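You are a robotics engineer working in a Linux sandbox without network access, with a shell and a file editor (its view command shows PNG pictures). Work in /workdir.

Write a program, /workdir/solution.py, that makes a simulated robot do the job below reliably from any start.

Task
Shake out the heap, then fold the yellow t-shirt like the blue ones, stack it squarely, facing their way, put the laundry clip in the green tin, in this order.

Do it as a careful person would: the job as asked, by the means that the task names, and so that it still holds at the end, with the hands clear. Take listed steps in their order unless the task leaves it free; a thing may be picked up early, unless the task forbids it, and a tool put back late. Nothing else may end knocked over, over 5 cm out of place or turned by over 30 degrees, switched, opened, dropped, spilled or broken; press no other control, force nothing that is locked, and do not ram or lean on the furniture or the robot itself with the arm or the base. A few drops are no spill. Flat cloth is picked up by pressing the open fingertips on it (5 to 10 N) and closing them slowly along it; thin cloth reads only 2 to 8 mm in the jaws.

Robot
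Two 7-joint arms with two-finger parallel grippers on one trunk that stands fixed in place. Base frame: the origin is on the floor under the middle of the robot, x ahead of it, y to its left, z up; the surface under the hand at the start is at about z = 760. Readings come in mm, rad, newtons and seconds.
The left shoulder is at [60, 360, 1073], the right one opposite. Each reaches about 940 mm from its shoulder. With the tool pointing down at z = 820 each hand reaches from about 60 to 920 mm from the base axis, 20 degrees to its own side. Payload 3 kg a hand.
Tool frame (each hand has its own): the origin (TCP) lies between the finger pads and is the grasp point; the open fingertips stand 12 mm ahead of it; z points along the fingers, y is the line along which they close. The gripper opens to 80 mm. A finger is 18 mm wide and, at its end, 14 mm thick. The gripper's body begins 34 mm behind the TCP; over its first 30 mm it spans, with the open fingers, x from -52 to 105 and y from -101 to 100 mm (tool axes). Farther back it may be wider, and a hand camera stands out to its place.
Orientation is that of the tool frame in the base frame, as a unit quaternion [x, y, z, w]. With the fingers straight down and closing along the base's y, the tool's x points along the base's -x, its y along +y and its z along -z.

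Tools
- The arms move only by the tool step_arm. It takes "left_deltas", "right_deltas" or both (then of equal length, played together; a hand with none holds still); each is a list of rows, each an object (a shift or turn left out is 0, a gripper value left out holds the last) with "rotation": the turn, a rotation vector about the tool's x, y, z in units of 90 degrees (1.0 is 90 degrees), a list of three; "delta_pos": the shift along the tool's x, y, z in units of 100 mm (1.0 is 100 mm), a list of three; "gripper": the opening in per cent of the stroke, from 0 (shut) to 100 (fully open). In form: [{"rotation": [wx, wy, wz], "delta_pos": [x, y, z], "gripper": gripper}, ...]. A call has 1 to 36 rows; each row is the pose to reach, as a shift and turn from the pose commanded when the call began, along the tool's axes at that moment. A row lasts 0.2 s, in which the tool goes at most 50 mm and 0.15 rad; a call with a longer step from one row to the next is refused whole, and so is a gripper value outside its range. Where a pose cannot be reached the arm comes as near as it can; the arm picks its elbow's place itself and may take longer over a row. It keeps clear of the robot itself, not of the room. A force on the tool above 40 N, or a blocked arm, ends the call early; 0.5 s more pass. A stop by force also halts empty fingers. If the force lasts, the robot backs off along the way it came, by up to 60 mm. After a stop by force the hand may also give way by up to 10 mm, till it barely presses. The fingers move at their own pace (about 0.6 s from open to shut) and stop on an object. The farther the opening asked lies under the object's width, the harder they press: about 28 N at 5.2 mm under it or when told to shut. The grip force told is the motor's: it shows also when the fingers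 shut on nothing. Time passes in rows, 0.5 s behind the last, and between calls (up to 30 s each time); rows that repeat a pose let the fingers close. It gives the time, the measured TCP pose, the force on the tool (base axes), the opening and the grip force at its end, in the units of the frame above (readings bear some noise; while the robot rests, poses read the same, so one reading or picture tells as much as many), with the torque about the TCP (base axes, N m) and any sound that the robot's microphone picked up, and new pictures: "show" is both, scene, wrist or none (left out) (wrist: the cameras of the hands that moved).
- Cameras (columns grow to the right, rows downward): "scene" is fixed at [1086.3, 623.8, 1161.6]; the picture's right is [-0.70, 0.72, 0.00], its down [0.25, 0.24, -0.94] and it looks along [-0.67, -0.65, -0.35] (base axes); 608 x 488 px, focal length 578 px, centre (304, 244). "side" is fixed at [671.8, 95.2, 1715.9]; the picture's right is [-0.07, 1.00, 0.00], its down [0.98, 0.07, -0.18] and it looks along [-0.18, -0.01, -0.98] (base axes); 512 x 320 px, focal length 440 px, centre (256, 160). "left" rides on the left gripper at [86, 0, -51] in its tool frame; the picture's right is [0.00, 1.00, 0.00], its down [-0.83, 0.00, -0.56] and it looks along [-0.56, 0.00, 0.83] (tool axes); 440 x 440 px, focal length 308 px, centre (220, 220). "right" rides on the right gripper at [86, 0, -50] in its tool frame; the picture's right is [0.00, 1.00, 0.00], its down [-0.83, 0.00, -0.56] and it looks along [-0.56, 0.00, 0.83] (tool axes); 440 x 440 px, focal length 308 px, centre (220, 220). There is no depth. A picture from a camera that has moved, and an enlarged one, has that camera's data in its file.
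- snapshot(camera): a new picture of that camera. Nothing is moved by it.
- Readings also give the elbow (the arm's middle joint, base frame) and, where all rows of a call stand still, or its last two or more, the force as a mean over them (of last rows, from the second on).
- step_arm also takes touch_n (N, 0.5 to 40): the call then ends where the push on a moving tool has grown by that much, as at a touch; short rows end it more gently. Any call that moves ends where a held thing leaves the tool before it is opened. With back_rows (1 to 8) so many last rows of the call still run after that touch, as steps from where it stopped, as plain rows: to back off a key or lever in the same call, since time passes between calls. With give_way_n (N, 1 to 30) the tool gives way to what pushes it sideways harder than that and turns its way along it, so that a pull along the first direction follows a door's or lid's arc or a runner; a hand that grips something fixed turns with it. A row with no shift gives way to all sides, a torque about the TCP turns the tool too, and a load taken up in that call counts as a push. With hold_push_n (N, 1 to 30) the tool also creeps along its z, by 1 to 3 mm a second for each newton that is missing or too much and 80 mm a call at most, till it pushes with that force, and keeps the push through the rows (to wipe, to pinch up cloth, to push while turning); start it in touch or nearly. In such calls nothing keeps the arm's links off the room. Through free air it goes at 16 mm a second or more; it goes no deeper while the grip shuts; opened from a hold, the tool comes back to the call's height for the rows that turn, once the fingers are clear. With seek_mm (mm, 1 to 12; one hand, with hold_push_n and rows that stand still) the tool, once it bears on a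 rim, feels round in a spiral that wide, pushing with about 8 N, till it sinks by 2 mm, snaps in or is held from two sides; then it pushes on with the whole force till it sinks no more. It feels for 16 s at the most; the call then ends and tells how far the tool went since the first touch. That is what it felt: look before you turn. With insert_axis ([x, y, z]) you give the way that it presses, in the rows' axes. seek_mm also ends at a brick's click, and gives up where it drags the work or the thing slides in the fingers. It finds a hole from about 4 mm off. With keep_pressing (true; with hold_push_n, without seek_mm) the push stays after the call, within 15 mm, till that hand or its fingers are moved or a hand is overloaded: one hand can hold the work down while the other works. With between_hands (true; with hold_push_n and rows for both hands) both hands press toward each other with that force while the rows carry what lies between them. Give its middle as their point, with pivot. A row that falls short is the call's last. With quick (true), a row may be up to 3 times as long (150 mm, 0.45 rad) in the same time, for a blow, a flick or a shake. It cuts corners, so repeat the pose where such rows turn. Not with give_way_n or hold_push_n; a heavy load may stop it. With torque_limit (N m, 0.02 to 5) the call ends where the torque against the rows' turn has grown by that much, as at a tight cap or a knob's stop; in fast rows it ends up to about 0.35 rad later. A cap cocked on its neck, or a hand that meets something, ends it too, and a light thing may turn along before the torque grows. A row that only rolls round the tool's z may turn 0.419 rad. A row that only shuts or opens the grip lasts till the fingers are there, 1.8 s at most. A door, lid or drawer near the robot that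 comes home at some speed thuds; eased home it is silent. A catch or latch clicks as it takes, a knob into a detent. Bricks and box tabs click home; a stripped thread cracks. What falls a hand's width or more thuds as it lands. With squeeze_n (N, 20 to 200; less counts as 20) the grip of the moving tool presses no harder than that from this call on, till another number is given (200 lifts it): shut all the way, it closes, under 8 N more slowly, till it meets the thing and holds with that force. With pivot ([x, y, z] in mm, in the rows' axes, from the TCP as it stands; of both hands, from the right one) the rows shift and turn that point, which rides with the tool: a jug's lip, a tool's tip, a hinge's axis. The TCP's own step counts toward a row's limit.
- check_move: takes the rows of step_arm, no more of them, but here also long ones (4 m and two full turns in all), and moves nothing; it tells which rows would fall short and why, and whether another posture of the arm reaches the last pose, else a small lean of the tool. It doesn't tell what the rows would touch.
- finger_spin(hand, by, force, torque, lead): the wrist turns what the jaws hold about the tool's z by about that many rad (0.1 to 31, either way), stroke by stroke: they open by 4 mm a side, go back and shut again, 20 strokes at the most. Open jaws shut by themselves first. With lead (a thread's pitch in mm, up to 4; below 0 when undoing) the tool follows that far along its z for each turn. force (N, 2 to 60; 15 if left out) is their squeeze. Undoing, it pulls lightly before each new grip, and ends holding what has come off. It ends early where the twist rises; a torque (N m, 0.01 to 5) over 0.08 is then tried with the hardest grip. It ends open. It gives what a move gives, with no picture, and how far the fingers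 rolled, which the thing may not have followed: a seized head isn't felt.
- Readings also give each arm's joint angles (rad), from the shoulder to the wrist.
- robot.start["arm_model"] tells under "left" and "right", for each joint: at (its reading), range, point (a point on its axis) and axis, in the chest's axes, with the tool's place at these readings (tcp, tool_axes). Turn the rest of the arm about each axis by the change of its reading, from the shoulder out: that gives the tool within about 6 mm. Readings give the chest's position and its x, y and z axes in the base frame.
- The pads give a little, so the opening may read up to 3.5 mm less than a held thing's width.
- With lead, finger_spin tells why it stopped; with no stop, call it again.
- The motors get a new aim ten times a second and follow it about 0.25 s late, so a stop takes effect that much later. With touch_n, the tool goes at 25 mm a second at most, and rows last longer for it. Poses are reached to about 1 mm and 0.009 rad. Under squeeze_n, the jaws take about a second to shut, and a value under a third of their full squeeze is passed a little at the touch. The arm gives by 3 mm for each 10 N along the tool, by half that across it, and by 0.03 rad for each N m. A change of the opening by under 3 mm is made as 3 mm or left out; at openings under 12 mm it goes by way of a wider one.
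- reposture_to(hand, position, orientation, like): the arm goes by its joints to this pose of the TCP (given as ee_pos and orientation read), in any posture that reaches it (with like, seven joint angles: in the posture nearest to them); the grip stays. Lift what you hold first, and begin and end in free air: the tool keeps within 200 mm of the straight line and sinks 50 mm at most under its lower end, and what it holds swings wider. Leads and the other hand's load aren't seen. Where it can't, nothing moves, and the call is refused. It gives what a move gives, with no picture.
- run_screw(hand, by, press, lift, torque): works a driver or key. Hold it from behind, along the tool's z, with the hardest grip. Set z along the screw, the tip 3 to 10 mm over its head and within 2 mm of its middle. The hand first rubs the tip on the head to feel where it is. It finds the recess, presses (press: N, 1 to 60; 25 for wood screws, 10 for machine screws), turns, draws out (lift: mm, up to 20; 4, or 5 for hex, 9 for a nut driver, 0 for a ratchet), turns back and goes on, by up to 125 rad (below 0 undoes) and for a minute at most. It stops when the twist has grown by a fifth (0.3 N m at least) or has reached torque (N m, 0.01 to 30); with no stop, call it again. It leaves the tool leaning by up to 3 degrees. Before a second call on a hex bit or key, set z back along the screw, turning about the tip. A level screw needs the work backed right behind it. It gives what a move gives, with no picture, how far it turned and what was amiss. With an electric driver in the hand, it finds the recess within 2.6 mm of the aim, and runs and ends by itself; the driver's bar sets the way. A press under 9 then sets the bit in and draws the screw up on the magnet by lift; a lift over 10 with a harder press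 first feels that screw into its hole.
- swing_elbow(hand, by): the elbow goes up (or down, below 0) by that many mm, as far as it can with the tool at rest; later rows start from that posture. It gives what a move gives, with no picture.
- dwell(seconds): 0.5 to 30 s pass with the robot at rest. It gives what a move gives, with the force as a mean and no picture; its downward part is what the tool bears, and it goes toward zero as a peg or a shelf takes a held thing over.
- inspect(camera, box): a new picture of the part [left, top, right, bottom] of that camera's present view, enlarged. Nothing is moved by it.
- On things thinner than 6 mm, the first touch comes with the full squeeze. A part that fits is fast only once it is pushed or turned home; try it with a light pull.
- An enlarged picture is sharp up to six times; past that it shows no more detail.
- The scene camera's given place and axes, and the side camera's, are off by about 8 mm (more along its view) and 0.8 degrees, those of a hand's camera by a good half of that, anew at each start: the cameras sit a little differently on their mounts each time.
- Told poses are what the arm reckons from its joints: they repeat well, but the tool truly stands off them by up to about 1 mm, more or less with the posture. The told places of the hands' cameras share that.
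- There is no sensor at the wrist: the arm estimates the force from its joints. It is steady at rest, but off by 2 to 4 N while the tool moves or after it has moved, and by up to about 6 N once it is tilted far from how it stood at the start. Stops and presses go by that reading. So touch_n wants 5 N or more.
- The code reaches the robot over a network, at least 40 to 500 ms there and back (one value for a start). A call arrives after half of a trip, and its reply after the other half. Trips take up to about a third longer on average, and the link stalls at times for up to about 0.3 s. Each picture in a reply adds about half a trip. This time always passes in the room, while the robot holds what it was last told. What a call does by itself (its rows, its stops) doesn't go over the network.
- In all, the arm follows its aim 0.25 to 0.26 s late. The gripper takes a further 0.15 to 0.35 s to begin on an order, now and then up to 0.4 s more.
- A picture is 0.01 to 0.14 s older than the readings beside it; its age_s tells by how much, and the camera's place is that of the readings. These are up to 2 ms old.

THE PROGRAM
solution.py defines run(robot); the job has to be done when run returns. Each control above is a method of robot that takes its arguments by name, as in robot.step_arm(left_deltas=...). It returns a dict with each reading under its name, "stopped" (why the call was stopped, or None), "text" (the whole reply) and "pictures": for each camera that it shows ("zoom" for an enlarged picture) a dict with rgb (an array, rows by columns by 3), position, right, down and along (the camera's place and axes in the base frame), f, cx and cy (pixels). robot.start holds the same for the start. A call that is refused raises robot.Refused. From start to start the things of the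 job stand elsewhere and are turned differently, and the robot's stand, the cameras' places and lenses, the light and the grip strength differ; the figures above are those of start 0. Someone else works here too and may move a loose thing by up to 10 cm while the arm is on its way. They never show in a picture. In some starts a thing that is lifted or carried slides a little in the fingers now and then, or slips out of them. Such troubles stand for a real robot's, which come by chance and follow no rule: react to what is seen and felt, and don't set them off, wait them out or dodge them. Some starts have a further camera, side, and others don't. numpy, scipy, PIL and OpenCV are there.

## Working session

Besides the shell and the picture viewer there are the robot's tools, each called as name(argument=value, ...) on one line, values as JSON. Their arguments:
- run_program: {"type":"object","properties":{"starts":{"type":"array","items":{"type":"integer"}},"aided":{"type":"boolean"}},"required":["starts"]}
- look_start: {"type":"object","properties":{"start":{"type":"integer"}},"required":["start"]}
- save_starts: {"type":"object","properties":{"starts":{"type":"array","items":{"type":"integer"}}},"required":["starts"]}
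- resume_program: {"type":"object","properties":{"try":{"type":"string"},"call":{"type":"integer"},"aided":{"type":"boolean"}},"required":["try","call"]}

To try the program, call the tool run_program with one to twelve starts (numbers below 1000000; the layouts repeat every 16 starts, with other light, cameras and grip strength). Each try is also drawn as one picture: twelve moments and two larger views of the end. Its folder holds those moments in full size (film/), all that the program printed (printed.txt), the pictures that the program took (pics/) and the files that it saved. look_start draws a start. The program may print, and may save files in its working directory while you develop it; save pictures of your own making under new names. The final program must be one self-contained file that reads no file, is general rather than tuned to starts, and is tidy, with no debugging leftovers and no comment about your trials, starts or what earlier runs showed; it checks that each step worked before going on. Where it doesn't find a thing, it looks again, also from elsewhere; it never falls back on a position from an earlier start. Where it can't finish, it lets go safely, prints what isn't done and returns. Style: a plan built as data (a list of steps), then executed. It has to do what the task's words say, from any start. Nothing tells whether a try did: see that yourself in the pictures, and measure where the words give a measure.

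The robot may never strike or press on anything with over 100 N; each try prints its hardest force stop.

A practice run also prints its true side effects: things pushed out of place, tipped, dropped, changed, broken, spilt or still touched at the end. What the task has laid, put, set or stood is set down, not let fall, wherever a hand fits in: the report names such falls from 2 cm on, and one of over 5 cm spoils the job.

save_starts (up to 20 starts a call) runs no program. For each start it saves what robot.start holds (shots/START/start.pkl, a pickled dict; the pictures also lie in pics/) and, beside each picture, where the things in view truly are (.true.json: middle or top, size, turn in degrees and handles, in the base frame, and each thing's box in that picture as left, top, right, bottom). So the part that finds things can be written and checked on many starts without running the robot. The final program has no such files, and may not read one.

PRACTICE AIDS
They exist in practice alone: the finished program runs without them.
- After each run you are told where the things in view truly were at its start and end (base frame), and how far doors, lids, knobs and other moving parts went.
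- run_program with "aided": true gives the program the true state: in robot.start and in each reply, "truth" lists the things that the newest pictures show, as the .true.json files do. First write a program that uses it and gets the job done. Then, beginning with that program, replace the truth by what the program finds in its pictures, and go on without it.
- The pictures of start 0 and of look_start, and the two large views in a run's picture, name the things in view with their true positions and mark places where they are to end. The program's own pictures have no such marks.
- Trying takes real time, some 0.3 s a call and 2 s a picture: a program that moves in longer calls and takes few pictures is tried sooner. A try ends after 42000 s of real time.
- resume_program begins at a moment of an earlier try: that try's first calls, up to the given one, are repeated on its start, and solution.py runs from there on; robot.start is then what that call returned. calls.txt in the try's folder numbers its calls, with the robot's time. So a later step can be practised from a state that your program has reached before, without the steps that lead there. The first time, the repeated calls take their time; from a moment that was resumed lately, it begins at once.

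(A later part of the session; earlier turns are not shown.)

View /workdir/pics/m0.png

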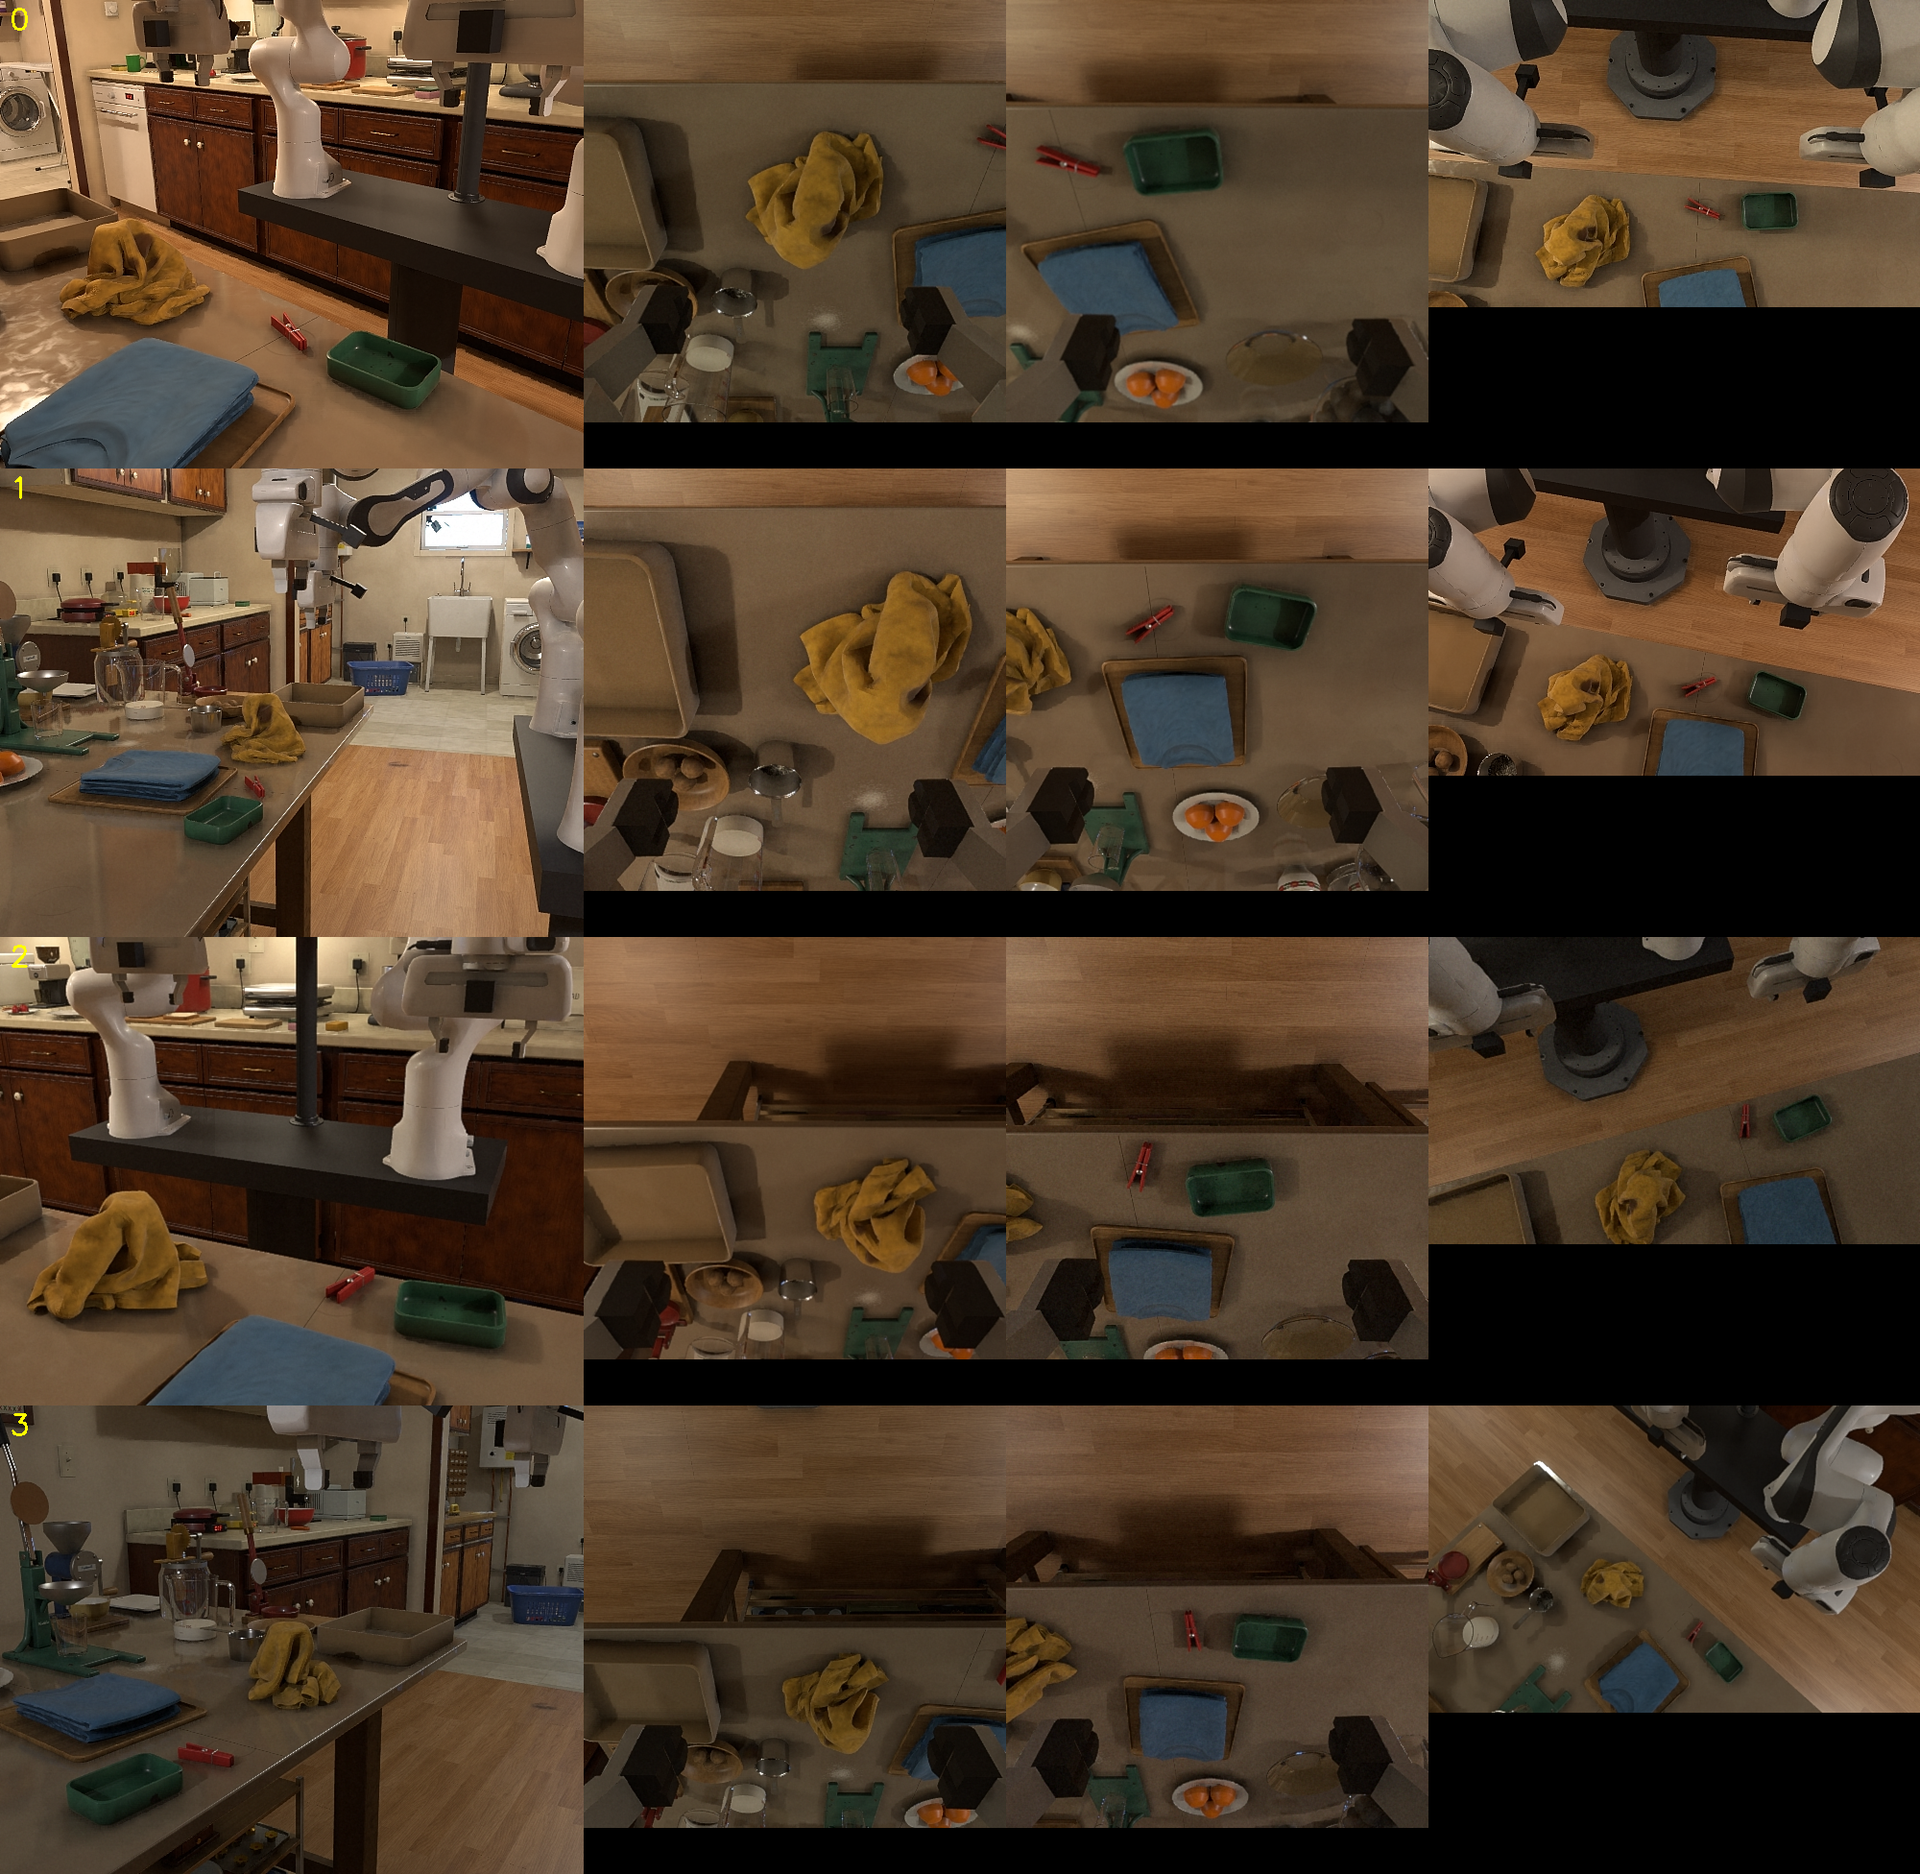

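View /workdir/pics/m1.png

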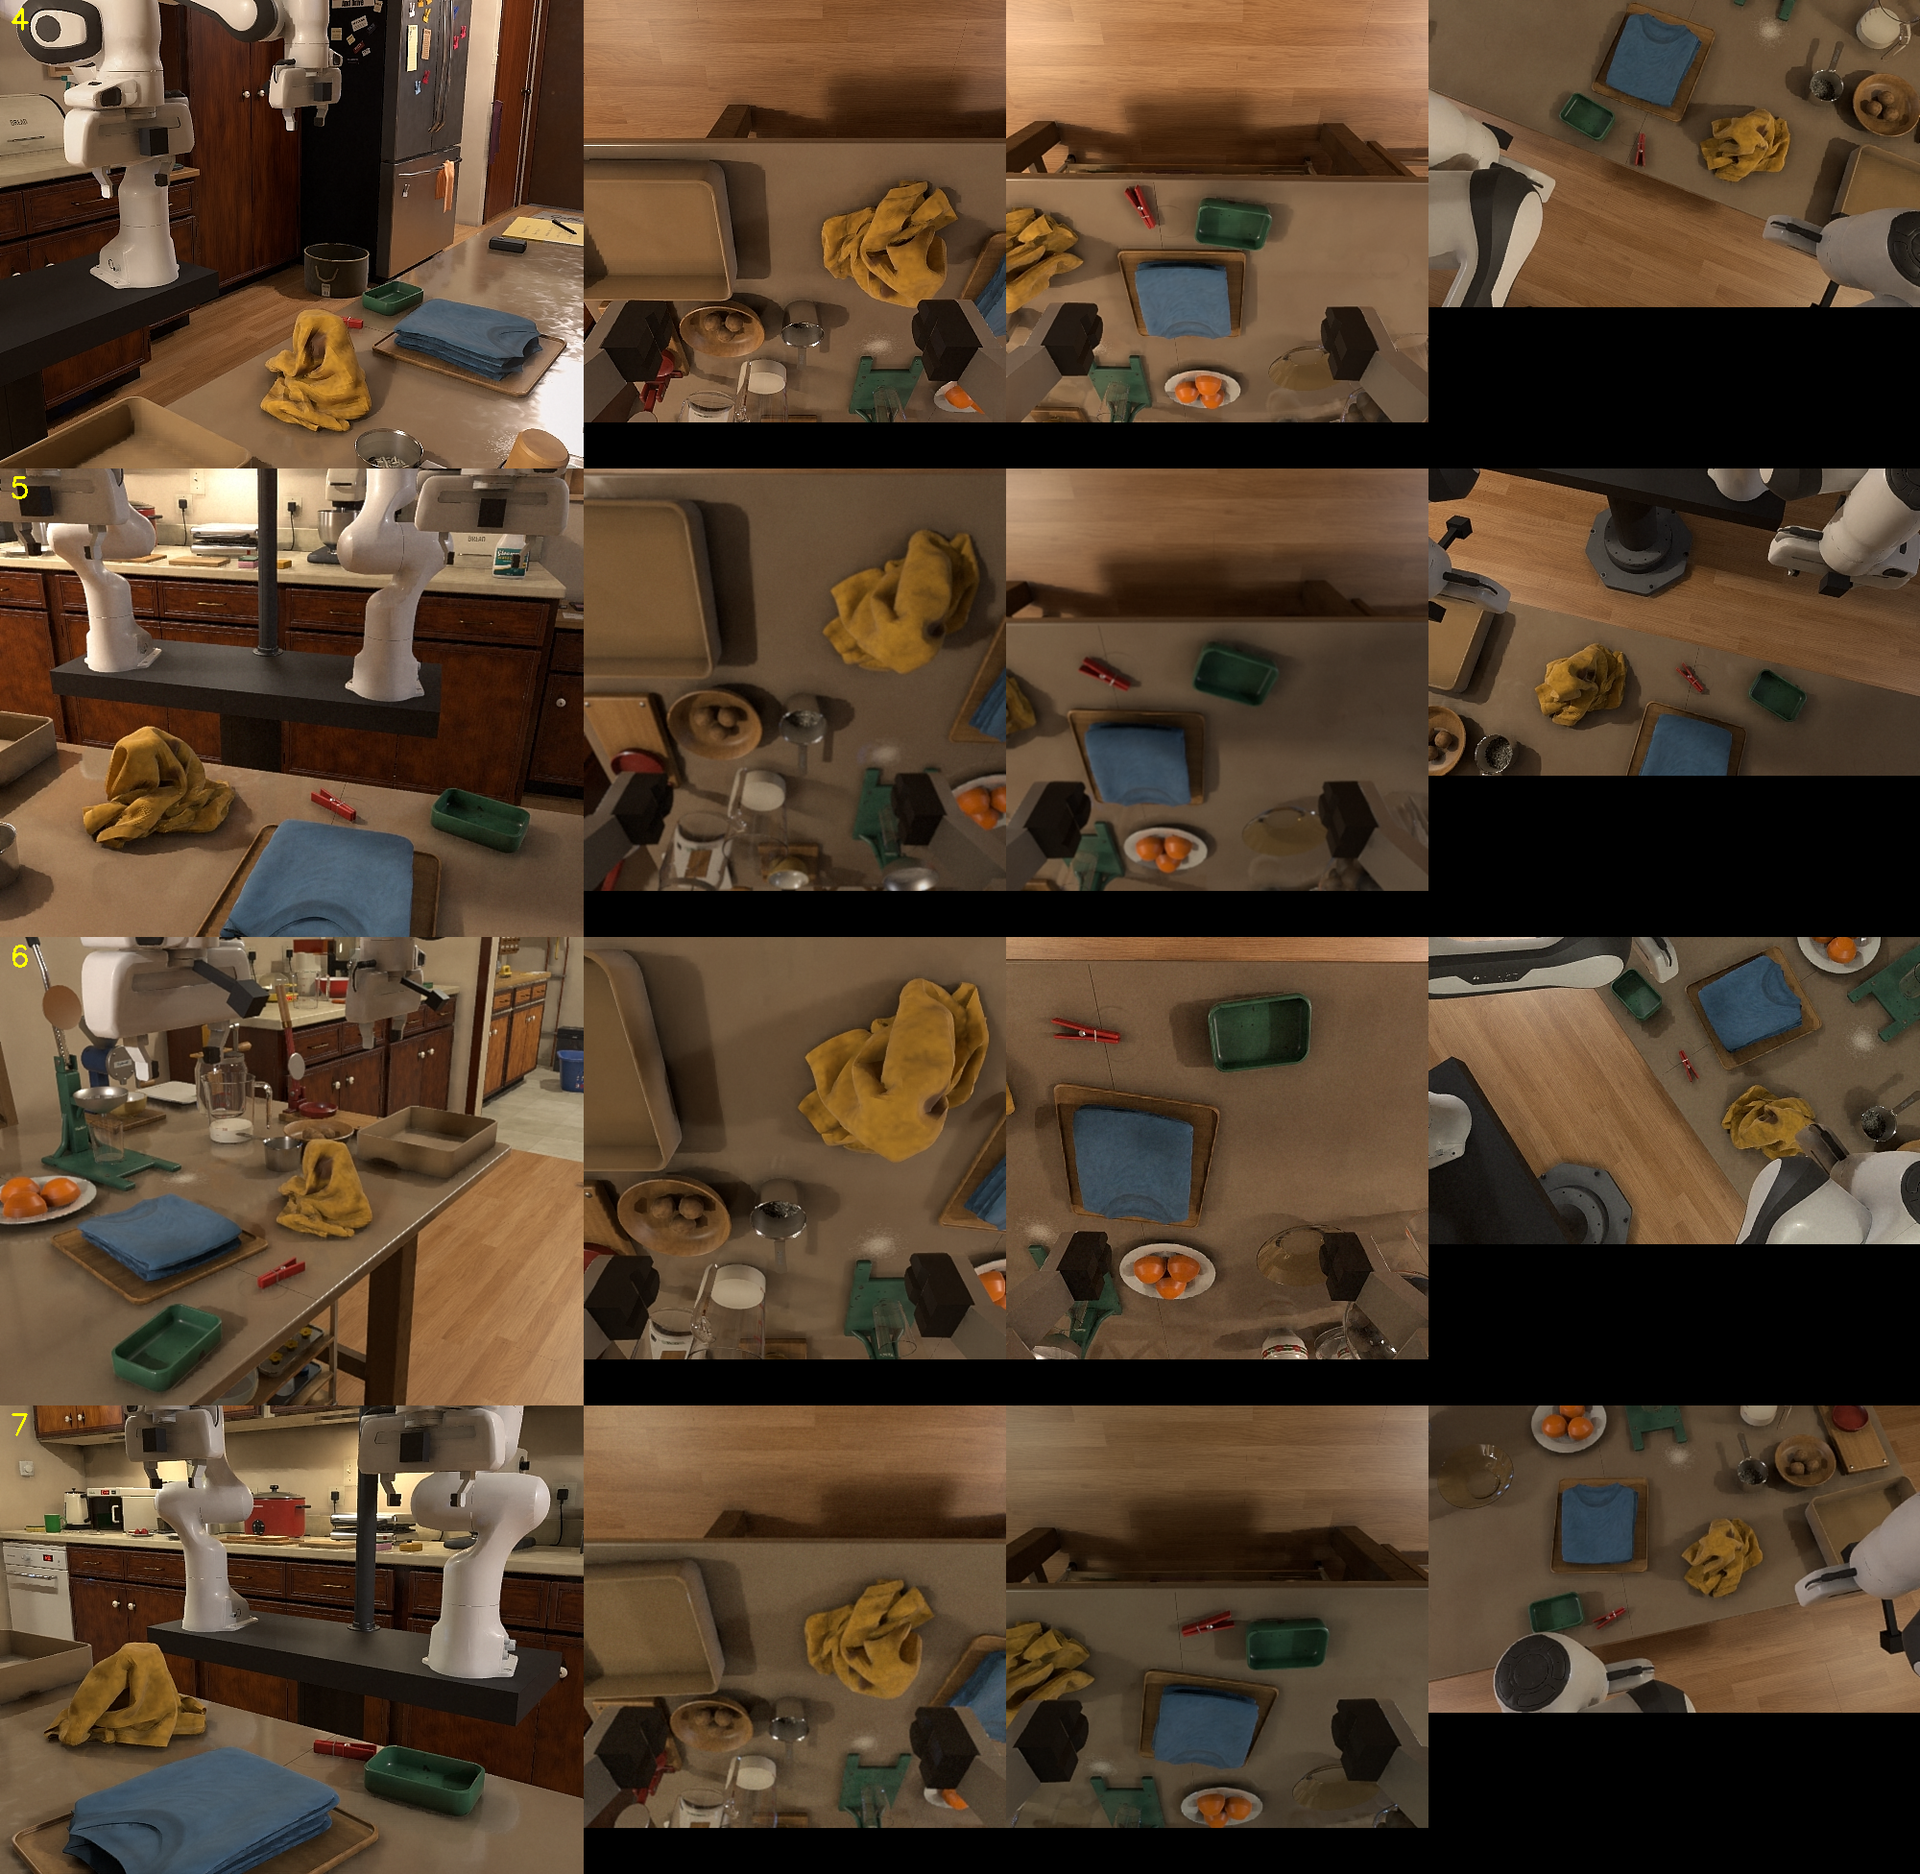

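View /workdir/pics/m2.png

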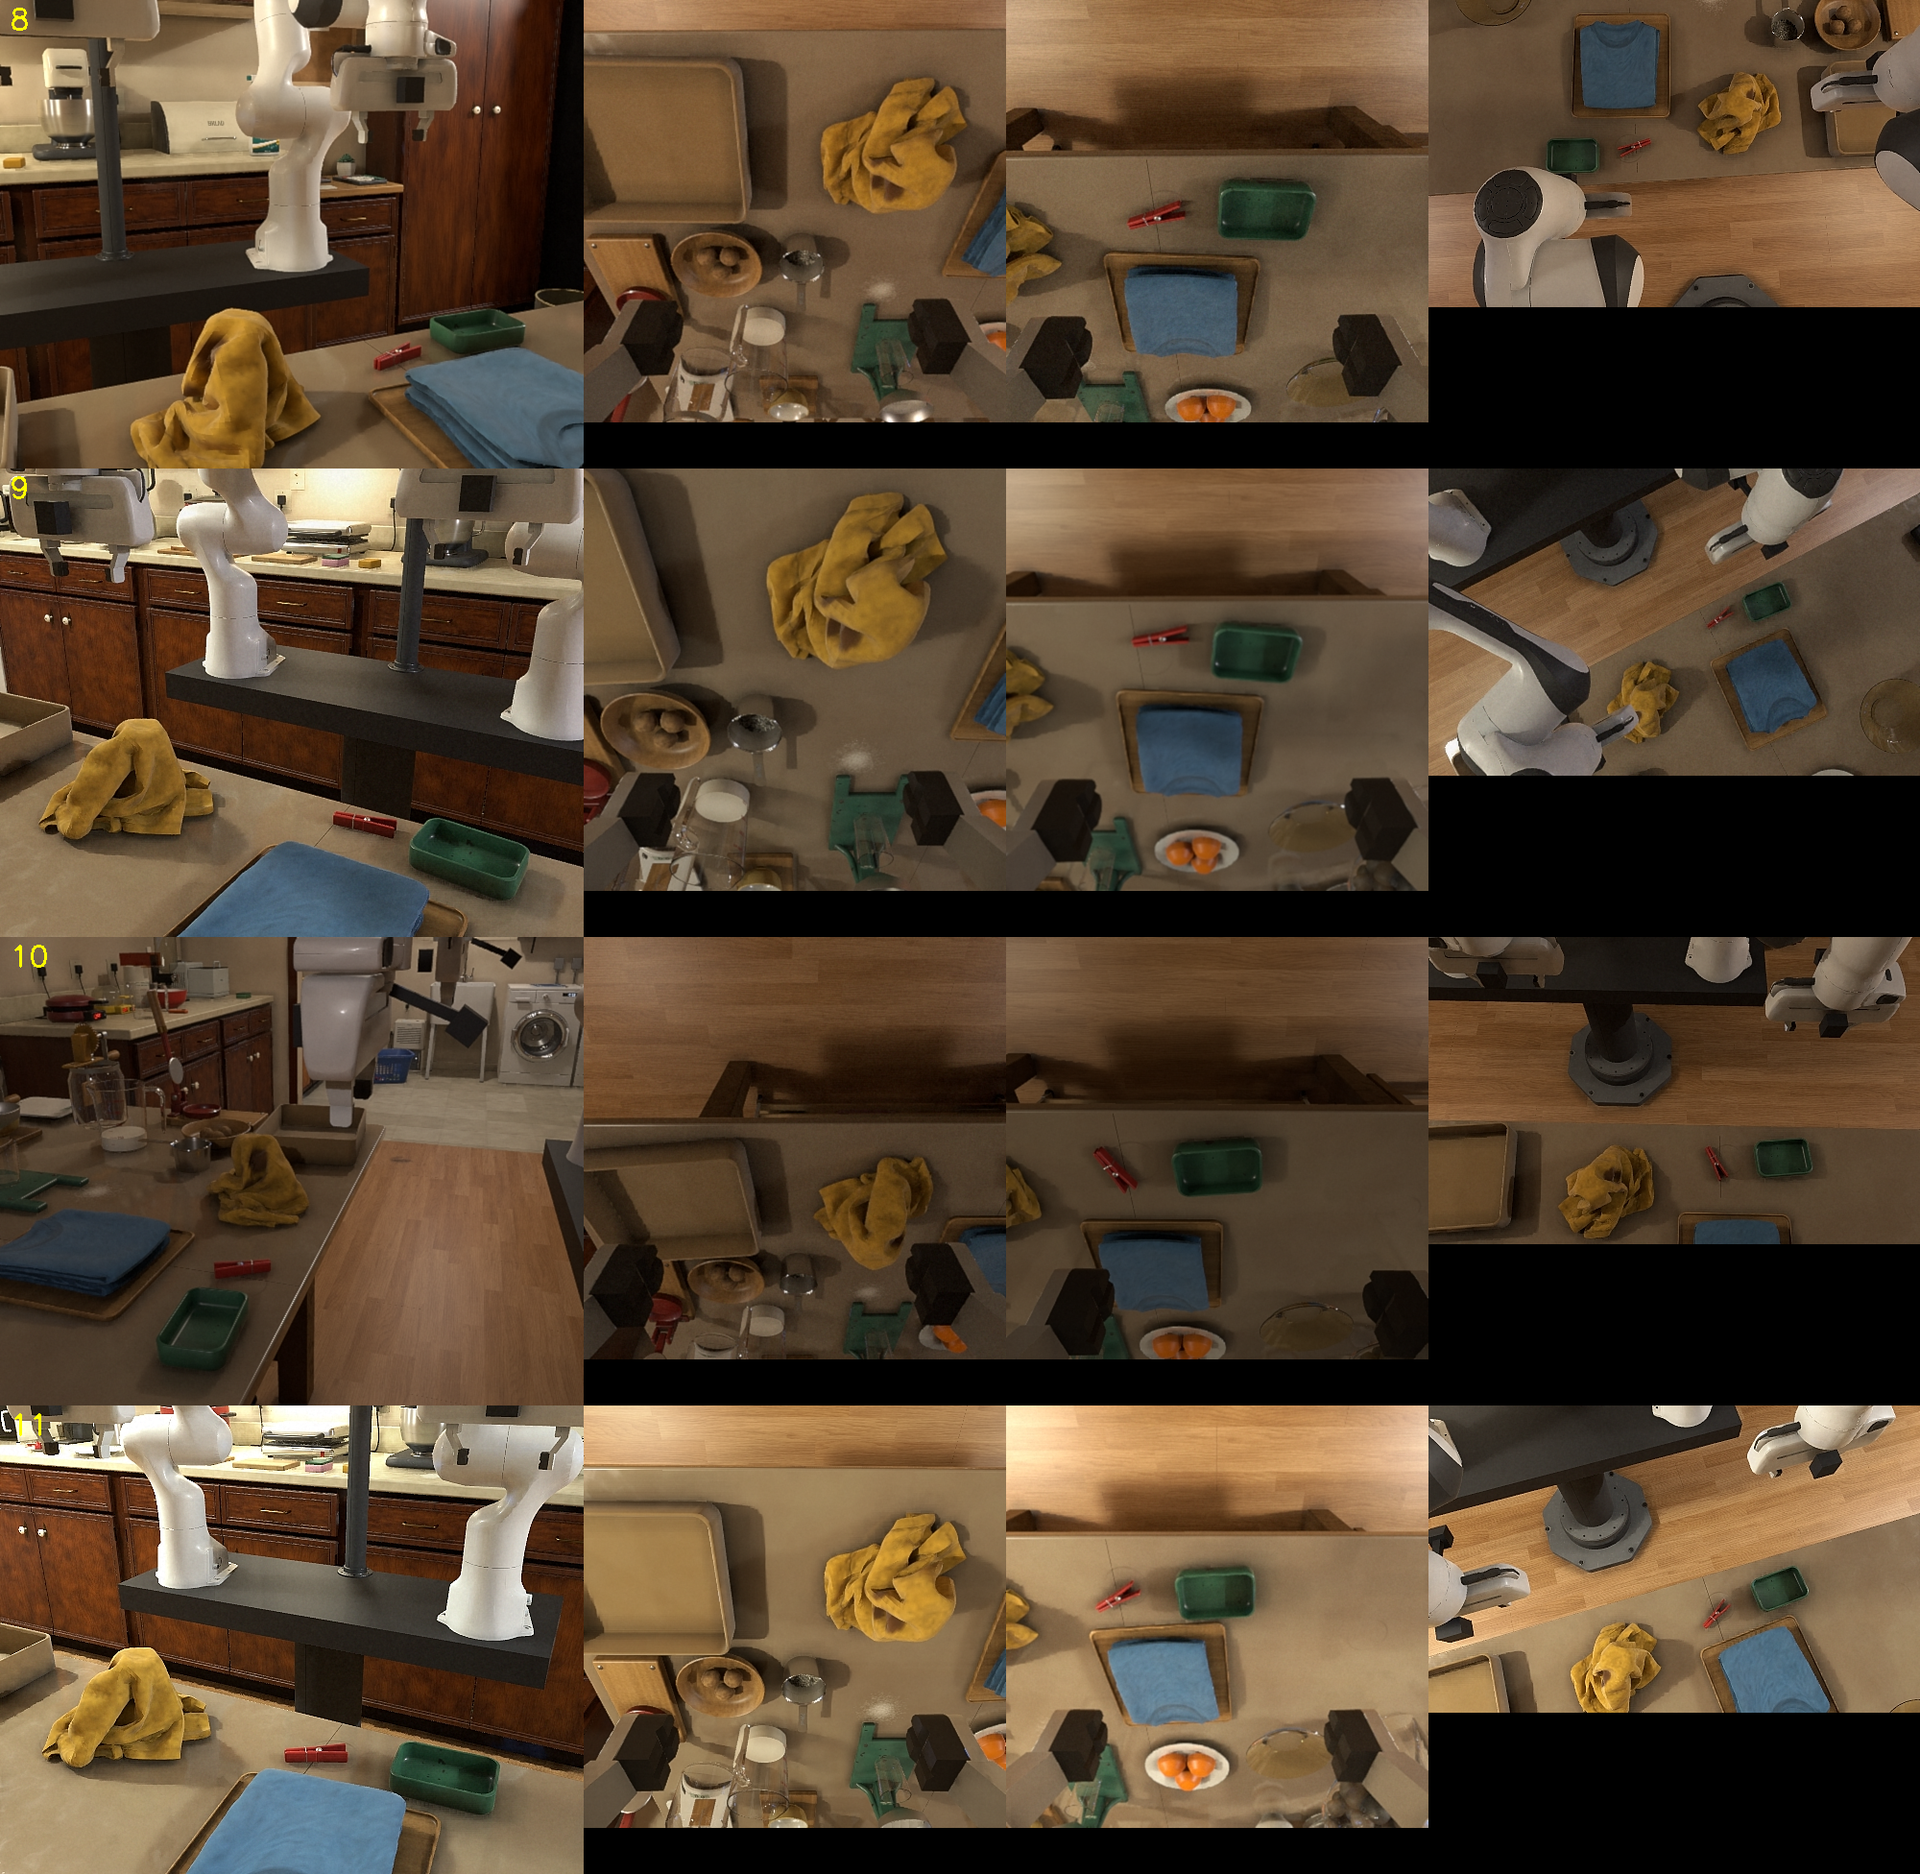

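View /workdir/pics/m3.png

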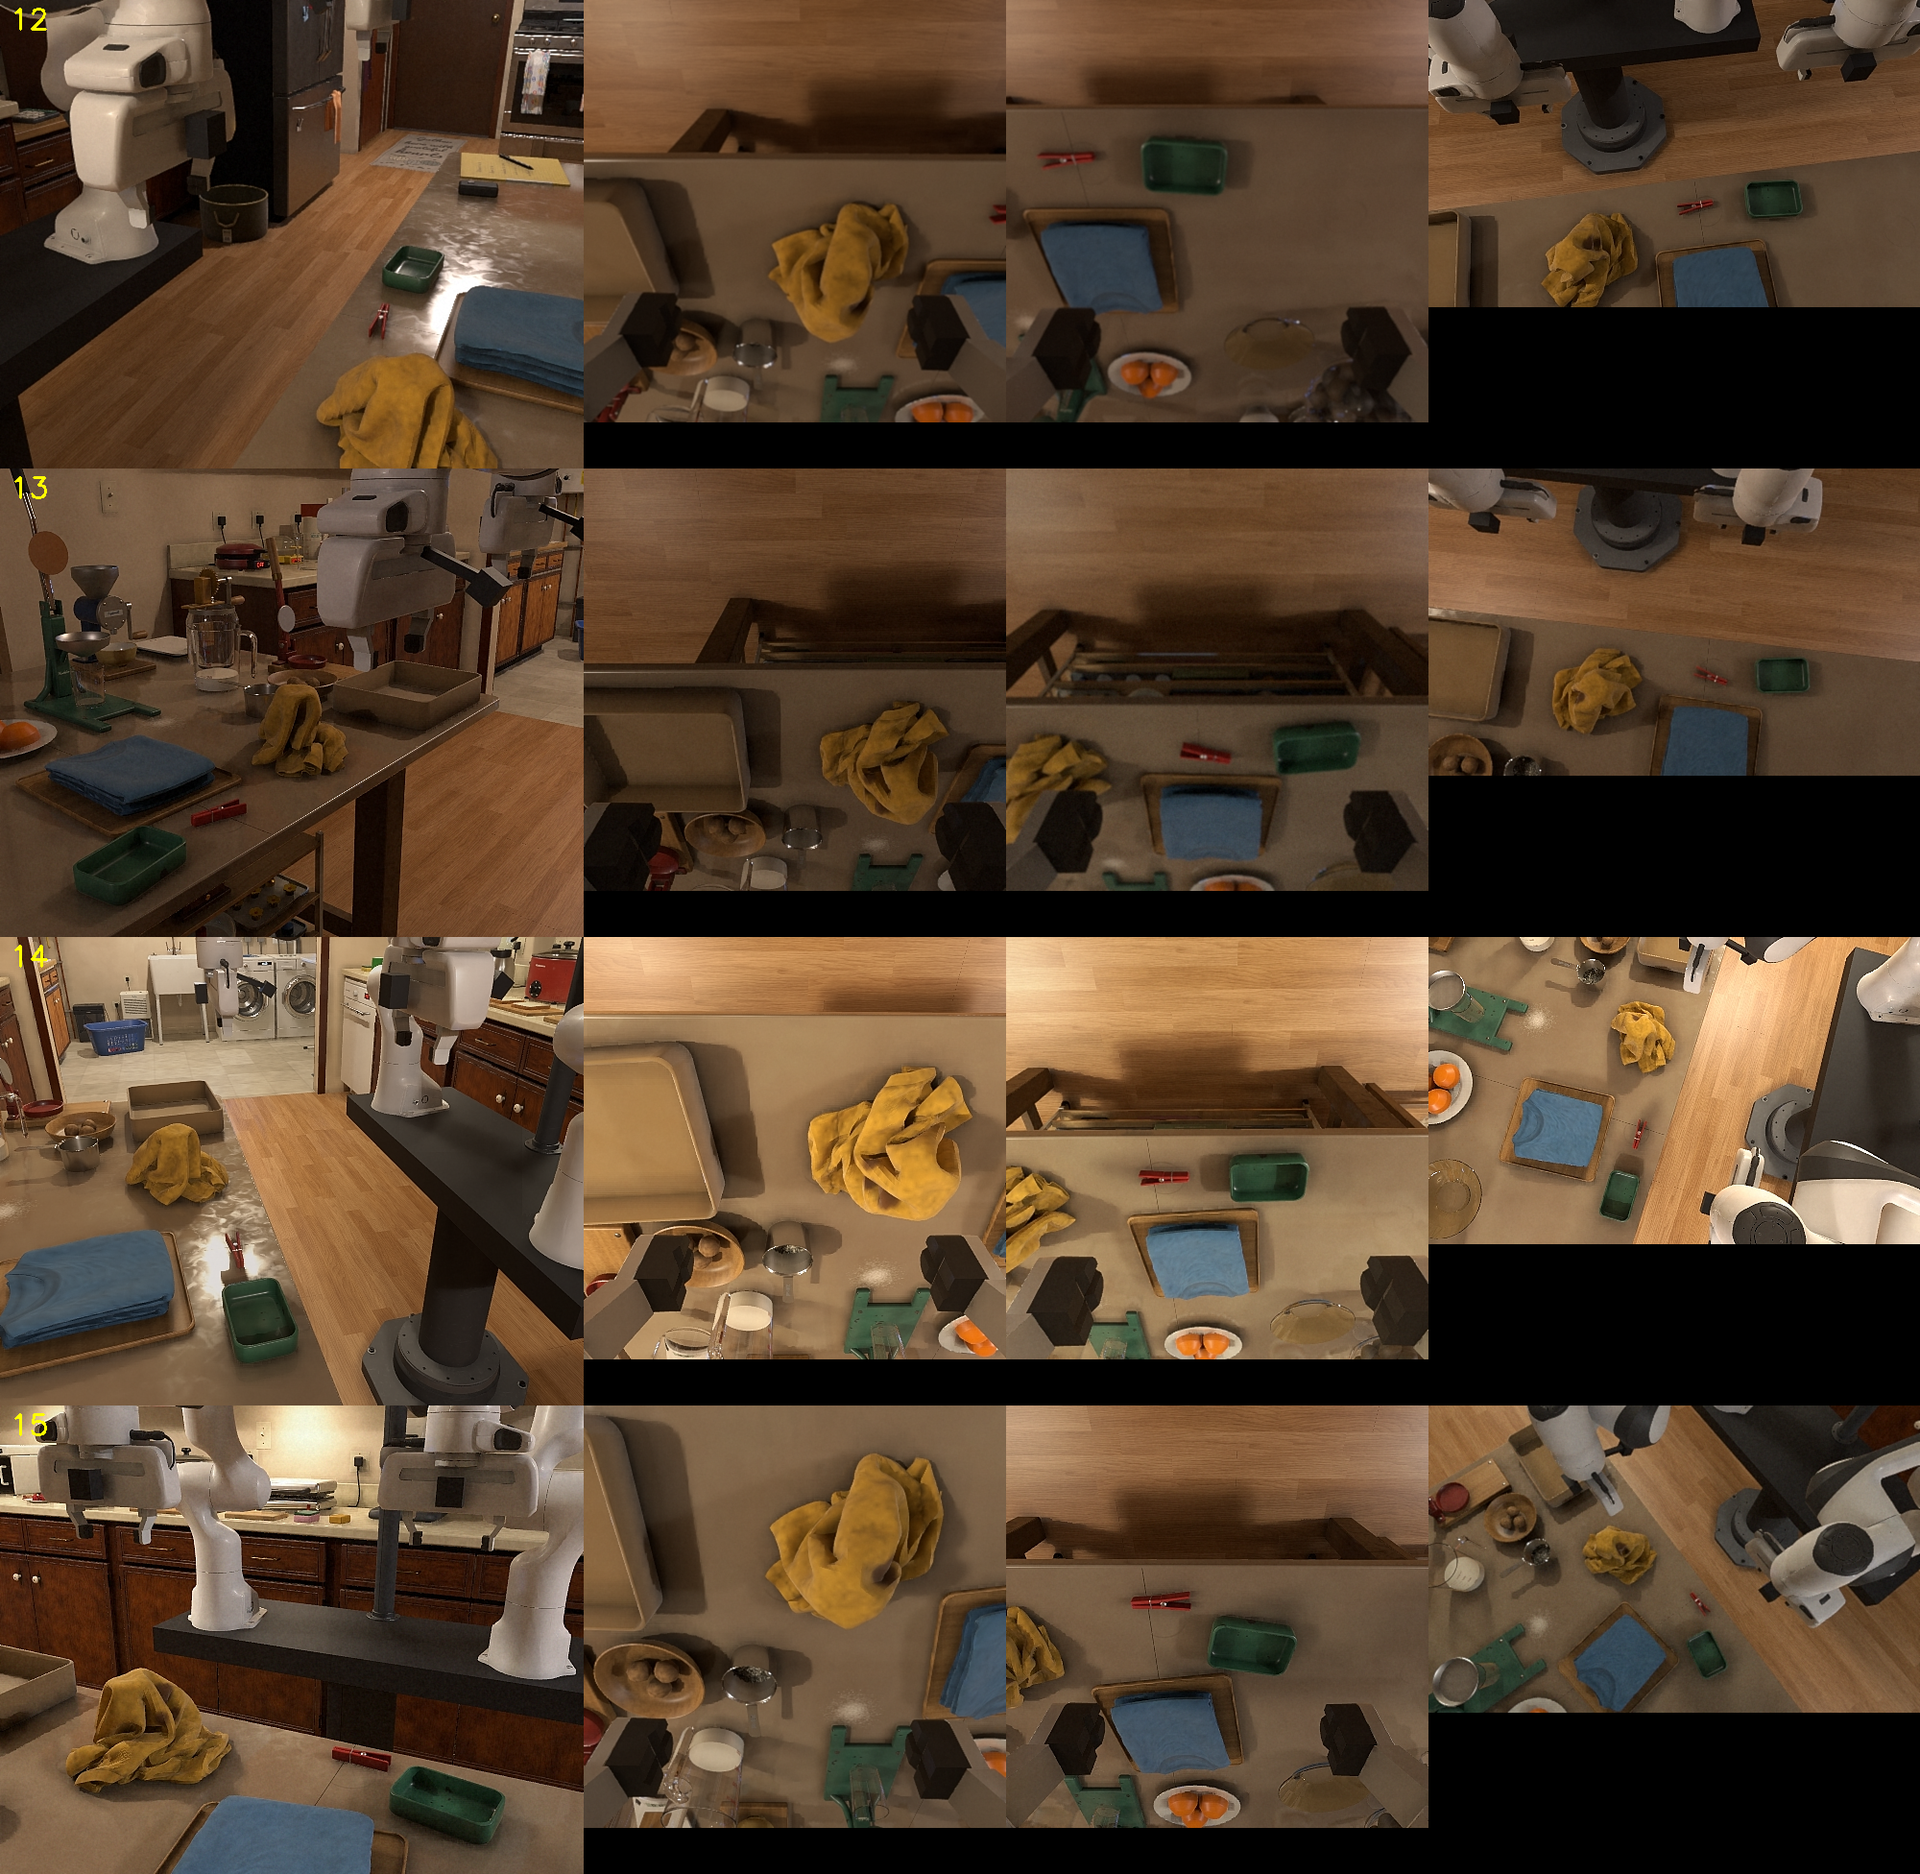

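```bash
cd /workdir; python3 -c "
import json,glob,pickle
for s in range(16):
    T={}
    for f in glob.glob(f'shots/{s}/pics/*.true.json'):
        for t in json.load(open(f))['things']: T[t['name']]=t
    st=pickle.load(open(f'shots/{s}/start.pkl','rb'))
    y=T['yellow t-shirt']
    I=lambda v:[int(a) for a in v]
    print(s,I(y['centre']),y['top_z'],[I(c) for c in y['own_corners']],I(y['neck']),y['lies_open'],'clip',I(T['laundry clip']['centre']),T['laundry clip']['yaw'],'tin',I(T['green tin']['centre']),T['green tin']['yaw'], [k for k in T if k not in ('yellow t-shirt','laundry clip','green tin','tee tin')])
    print('    ',st['left_ee_pos'],st['right_ee_pos'],st['chest position'],[ (c,p['f'],p['rgb'].shape[:2]) for c,p in st['pictures'].items() if c in('left','right')])
"
```

```text
0 [707, -97, 793] 884.0 [[645, -97, 762], [700, -90, 761], [739, -191, 761], [664, -25, 761]] [796, -117, 762] 0.19 clip [623, 158, 768] 70.0 tin [616, 305, 775] -84.0 []
     [543.1, 369.4, 1083.3] [563.8, -124.8, 1082.1] [-0.1, -0.0, 1073.1] [('right', 308.5, (440, 440)), ('left', 308.5, (440, 440))]
1 [707, 103, 793] 884.0 [[645, 103, 762], [700, 110, 761], [739, 9, 761], [664, 175, 761]] [796, 83, 762] 0.19 clip [634, 349, 768] 124.0 tin [623, 522, 775] -101.0 ['shallow wicker basket', 'cup of rice', 'walnut', 'nut bowl', 'folded blue t-shirt']
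     [538.2, 444.7, 1128.5] [612.3, 0.0, 1034.8] [0.2, 0.0, 1073.1] [('right', 308.5, (440, 440)), ('left', 308.5, (440, 440))]
2 [703, 97, 793] 884.0 [[765, 97, 762], [710, 90, 761], [671, 191, 761], [746, 25, 761]] [614, 117, 762] 0.2 clip [600, 375, 768] 159.0 tin [632, 501, 775] -82.0 []
     [434.8, 483.0, 1050.6] [409.1, -35.6, 1096.9] [0.1, 0.0, 1072.9] [('right', 308.5, (440, 440)), ('left', 308.5, (440, 440))]
3 [703, 97, 793] 884.0 [[765, 97, 762], [710, 90, 761], [671, 191, 761], [746, 25, 761]] [614, 117, 762] 0.2 clip [633, 417, 768] -175.0 tin [644, 549, 775] -97.0 []
     [414.9, 458.6, 1125.8] [334.1, 34.2, 1125.2] [0.0, 0.0, 1073.0] [('right', 308.5, (440, 440)), ('left', 308.5, (440, 440))]
4 [703, 147, 793] 884.0 [[765, 147, 762], [710, 140, 761], [671, 241, 761], [746, 75, 761]] [614, 167, 762] 0.2 clip [599, 377, 768] 18.0 tin [625, 527, 775] -99.0 ['shallow wicker basket']
     [415.1, 503.7, 1120.0] [485.3, 4.0, 1081.3] [-0.0, 0.1, 1073.2] [('right', 308.5, (440, 440)), ('left', 308.5, (440, 440))]
5 [707, 103, 793] 884.0 [[645, 103, 762], [700, 110, 761], [739, 9, 761], [664, 175, 761]] [796, 83, 762] 0.19 clip [636, 346, 768] 55.0 tin [630, 549, 775] -109.0 ['shallow wicker basket', 'cup of rice', 'walnut']
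     [467.9, 518.2, 1110.2] [645.4, -48.4, 1117.9] [0.0, 0.0, 1072.9] [('right', 308.5, (440, 440)), ('left', 308.5, (440, 440))]
6 [707, -97, 793] 884.0 [[645, -97, 762], [700, -90, 761], [739, -191, 761], [664, -25, 761]] [796, -117, 762] 0.19 clip [628, 133, 768] 81.0 tin [626, 349, 775] -83.0 ['cup of rice', 'walnut', 'shallow wicker basket', 'folded blue t-shirt', 'nut bowl', 'flat wooden tray']
     [627.2, 296.7, 1100.0] [665.3, -211.5, 1051.8] [-0.0, -0.1, 1073.1] [('right', 308.5, (440, 440)), ('left', 308.5, (440, 440))]
7 [703, 97, 793] 884.0 [[765, 97, 762], [710, 90, 761], [671, 191, 761], [746, 25, 761]] [614, 117, 762] 0.2 clip [608, 394, 768] -72.0 tin [640, 515, 775] -86.0 []
     [424.0, 408.0, 1081.7] [484.5, -21.8, 1109.1] [-0.0, -0.1, 1073.0] [('right', 308.5, (440, 440)), ('left', 308.5, (440, 440))]
8 [703, -3, 793] 884.0 [[765, -3, 762], [710, -10, 761], [671, 91, 761], [746, -75, 761]] [614, 17, 762] 0.2 clip [635, 252, 768] -72.0 tin [620, 398, 775] -93.0 ['shallow wicker basket', 'folded blue t-shirt']
     [483.8, 333.6, 1050.8] [615.9, -141.3, 1127.0] [0.0, -0.0, 1072.9] [('right', 308.5, (440, 440)), ('left', 308.5, (440, 440))]
9 [703, -103, 793] 884.0 [[765, -103, 762], [710, -110, 761], [671, -9, 761], [746, -175, 761]] [614, -83, 762] 0.2 clip [600, 187, 768] -81.0 tin [621, 321, 775] -96.0 ['cup of rice', 'walnut', 'shallow wicker basket', 'nut bowl']
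     [495.5, 268.7, 1099.9] [674.8, -171.6, 1067.8] [0.0, 0.1, 1072.9] [('right', 308.5, (440, 440)), ('left', 308.5, (440, 440))]
10 [707, 103, 793] 884.0 [[645, 103, 762], [700, 110, 761], [739, 9, 761], [664, 175, 761]] [796, 83, 762] 0.19 clip [642, 338, 768] -153.0 tin [630, 487, 775] -84.0 []
     [461.6, 493.7, 1063.8] [408.4, -41.8, 1105.6] [-0.0, -0.0, 1073.0] [('right', 308.5, (440, 440)), ('left', 308.5, (440, 440))]
11 [703, -3, 793] 884.0 [[765, -3, 762], [710, -10, 761], [671, 91, 761], [746, -75, 761]] [614, 17, 762] 0.2 clip [649, 250, 768] -60.0 tin [636, 411, 775] -86.0 ['shallow wicker basket']
     [498.1, 413.3, 1127.7] [583.5, -150.0, 1121.0] [0.1, 0.1, 1073.3] [('right', 308.5, (440, 440)), ('left', 308.5, (440, 440))]
12 [707, 3, 793] 884.0 [[645, 3, 762], [700, 10, 761], [739, -91, 761], [664, 75, 761]] [796, -17, 762] 0.19 clip [620, 243, 768] 95.0 tin [629, 415, 775] -94.0 []
     [524.7, 463.1, 1125.7] [481.3, -58.8, 1039.1] [-0.1, -0.2, 1073.0] [('right', 308.5, (440, 440)), ('left', 308.5, (440, 440))]
13 [703, 97, 793] 884.0 [[765, 97, 762], [710, 90, 761], [671, 191, 761], [746, 25, 761]] [614, 117, 762] 0.2 clip [641, 361, 768] 75.0 tin [619, 523, 775] -82.0 []
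     [370.0, 379.6, 1039.5] [408.4, -41.9, 1075.1] [-0.0, 0.1, 1073.0] [('right', 308.5, (440, 440)), ('left', 308.5, (440, 440))]
14 [703, -3, 793] 884.0 [[765, -3, 762], [710, -10, 761], [671, 91, 761], [746, -75, 761]] [614, 17, 762] 0.2 clip [624, 270, 768] 92.0 tin [619, 437, 775] -88.0 ['shallow wicker basket', 'cup of rice', 'walnut']
     [393.0, 363.1, 1100.3] [576.3, -116.0, 1043.1] [0.0, -0.1, 1073.0] [('right', 308.5, (440, 440)), ('left', 308.5, (440, 440))]
15 [707, -97, 793] 884.0 [[645, -97, 762], [700, -90, 761], [739, -191, 761], [664, -25, 761]] [796, -117, 762] 0.19 clip [600, 171, 768] -88.0 tin [671, 296, 775] -100.0 ['cup of rice', 'walnut', 'shallow wicker basket', 'nut bowl']
     [480.2, 245.1, 1055.2] [662.5, -165.9, 1060.4] [0.0, -0.2, 1073.1] [('right', 308.5, (440, 440)), ('left', 308.5, (440, 440))]
```

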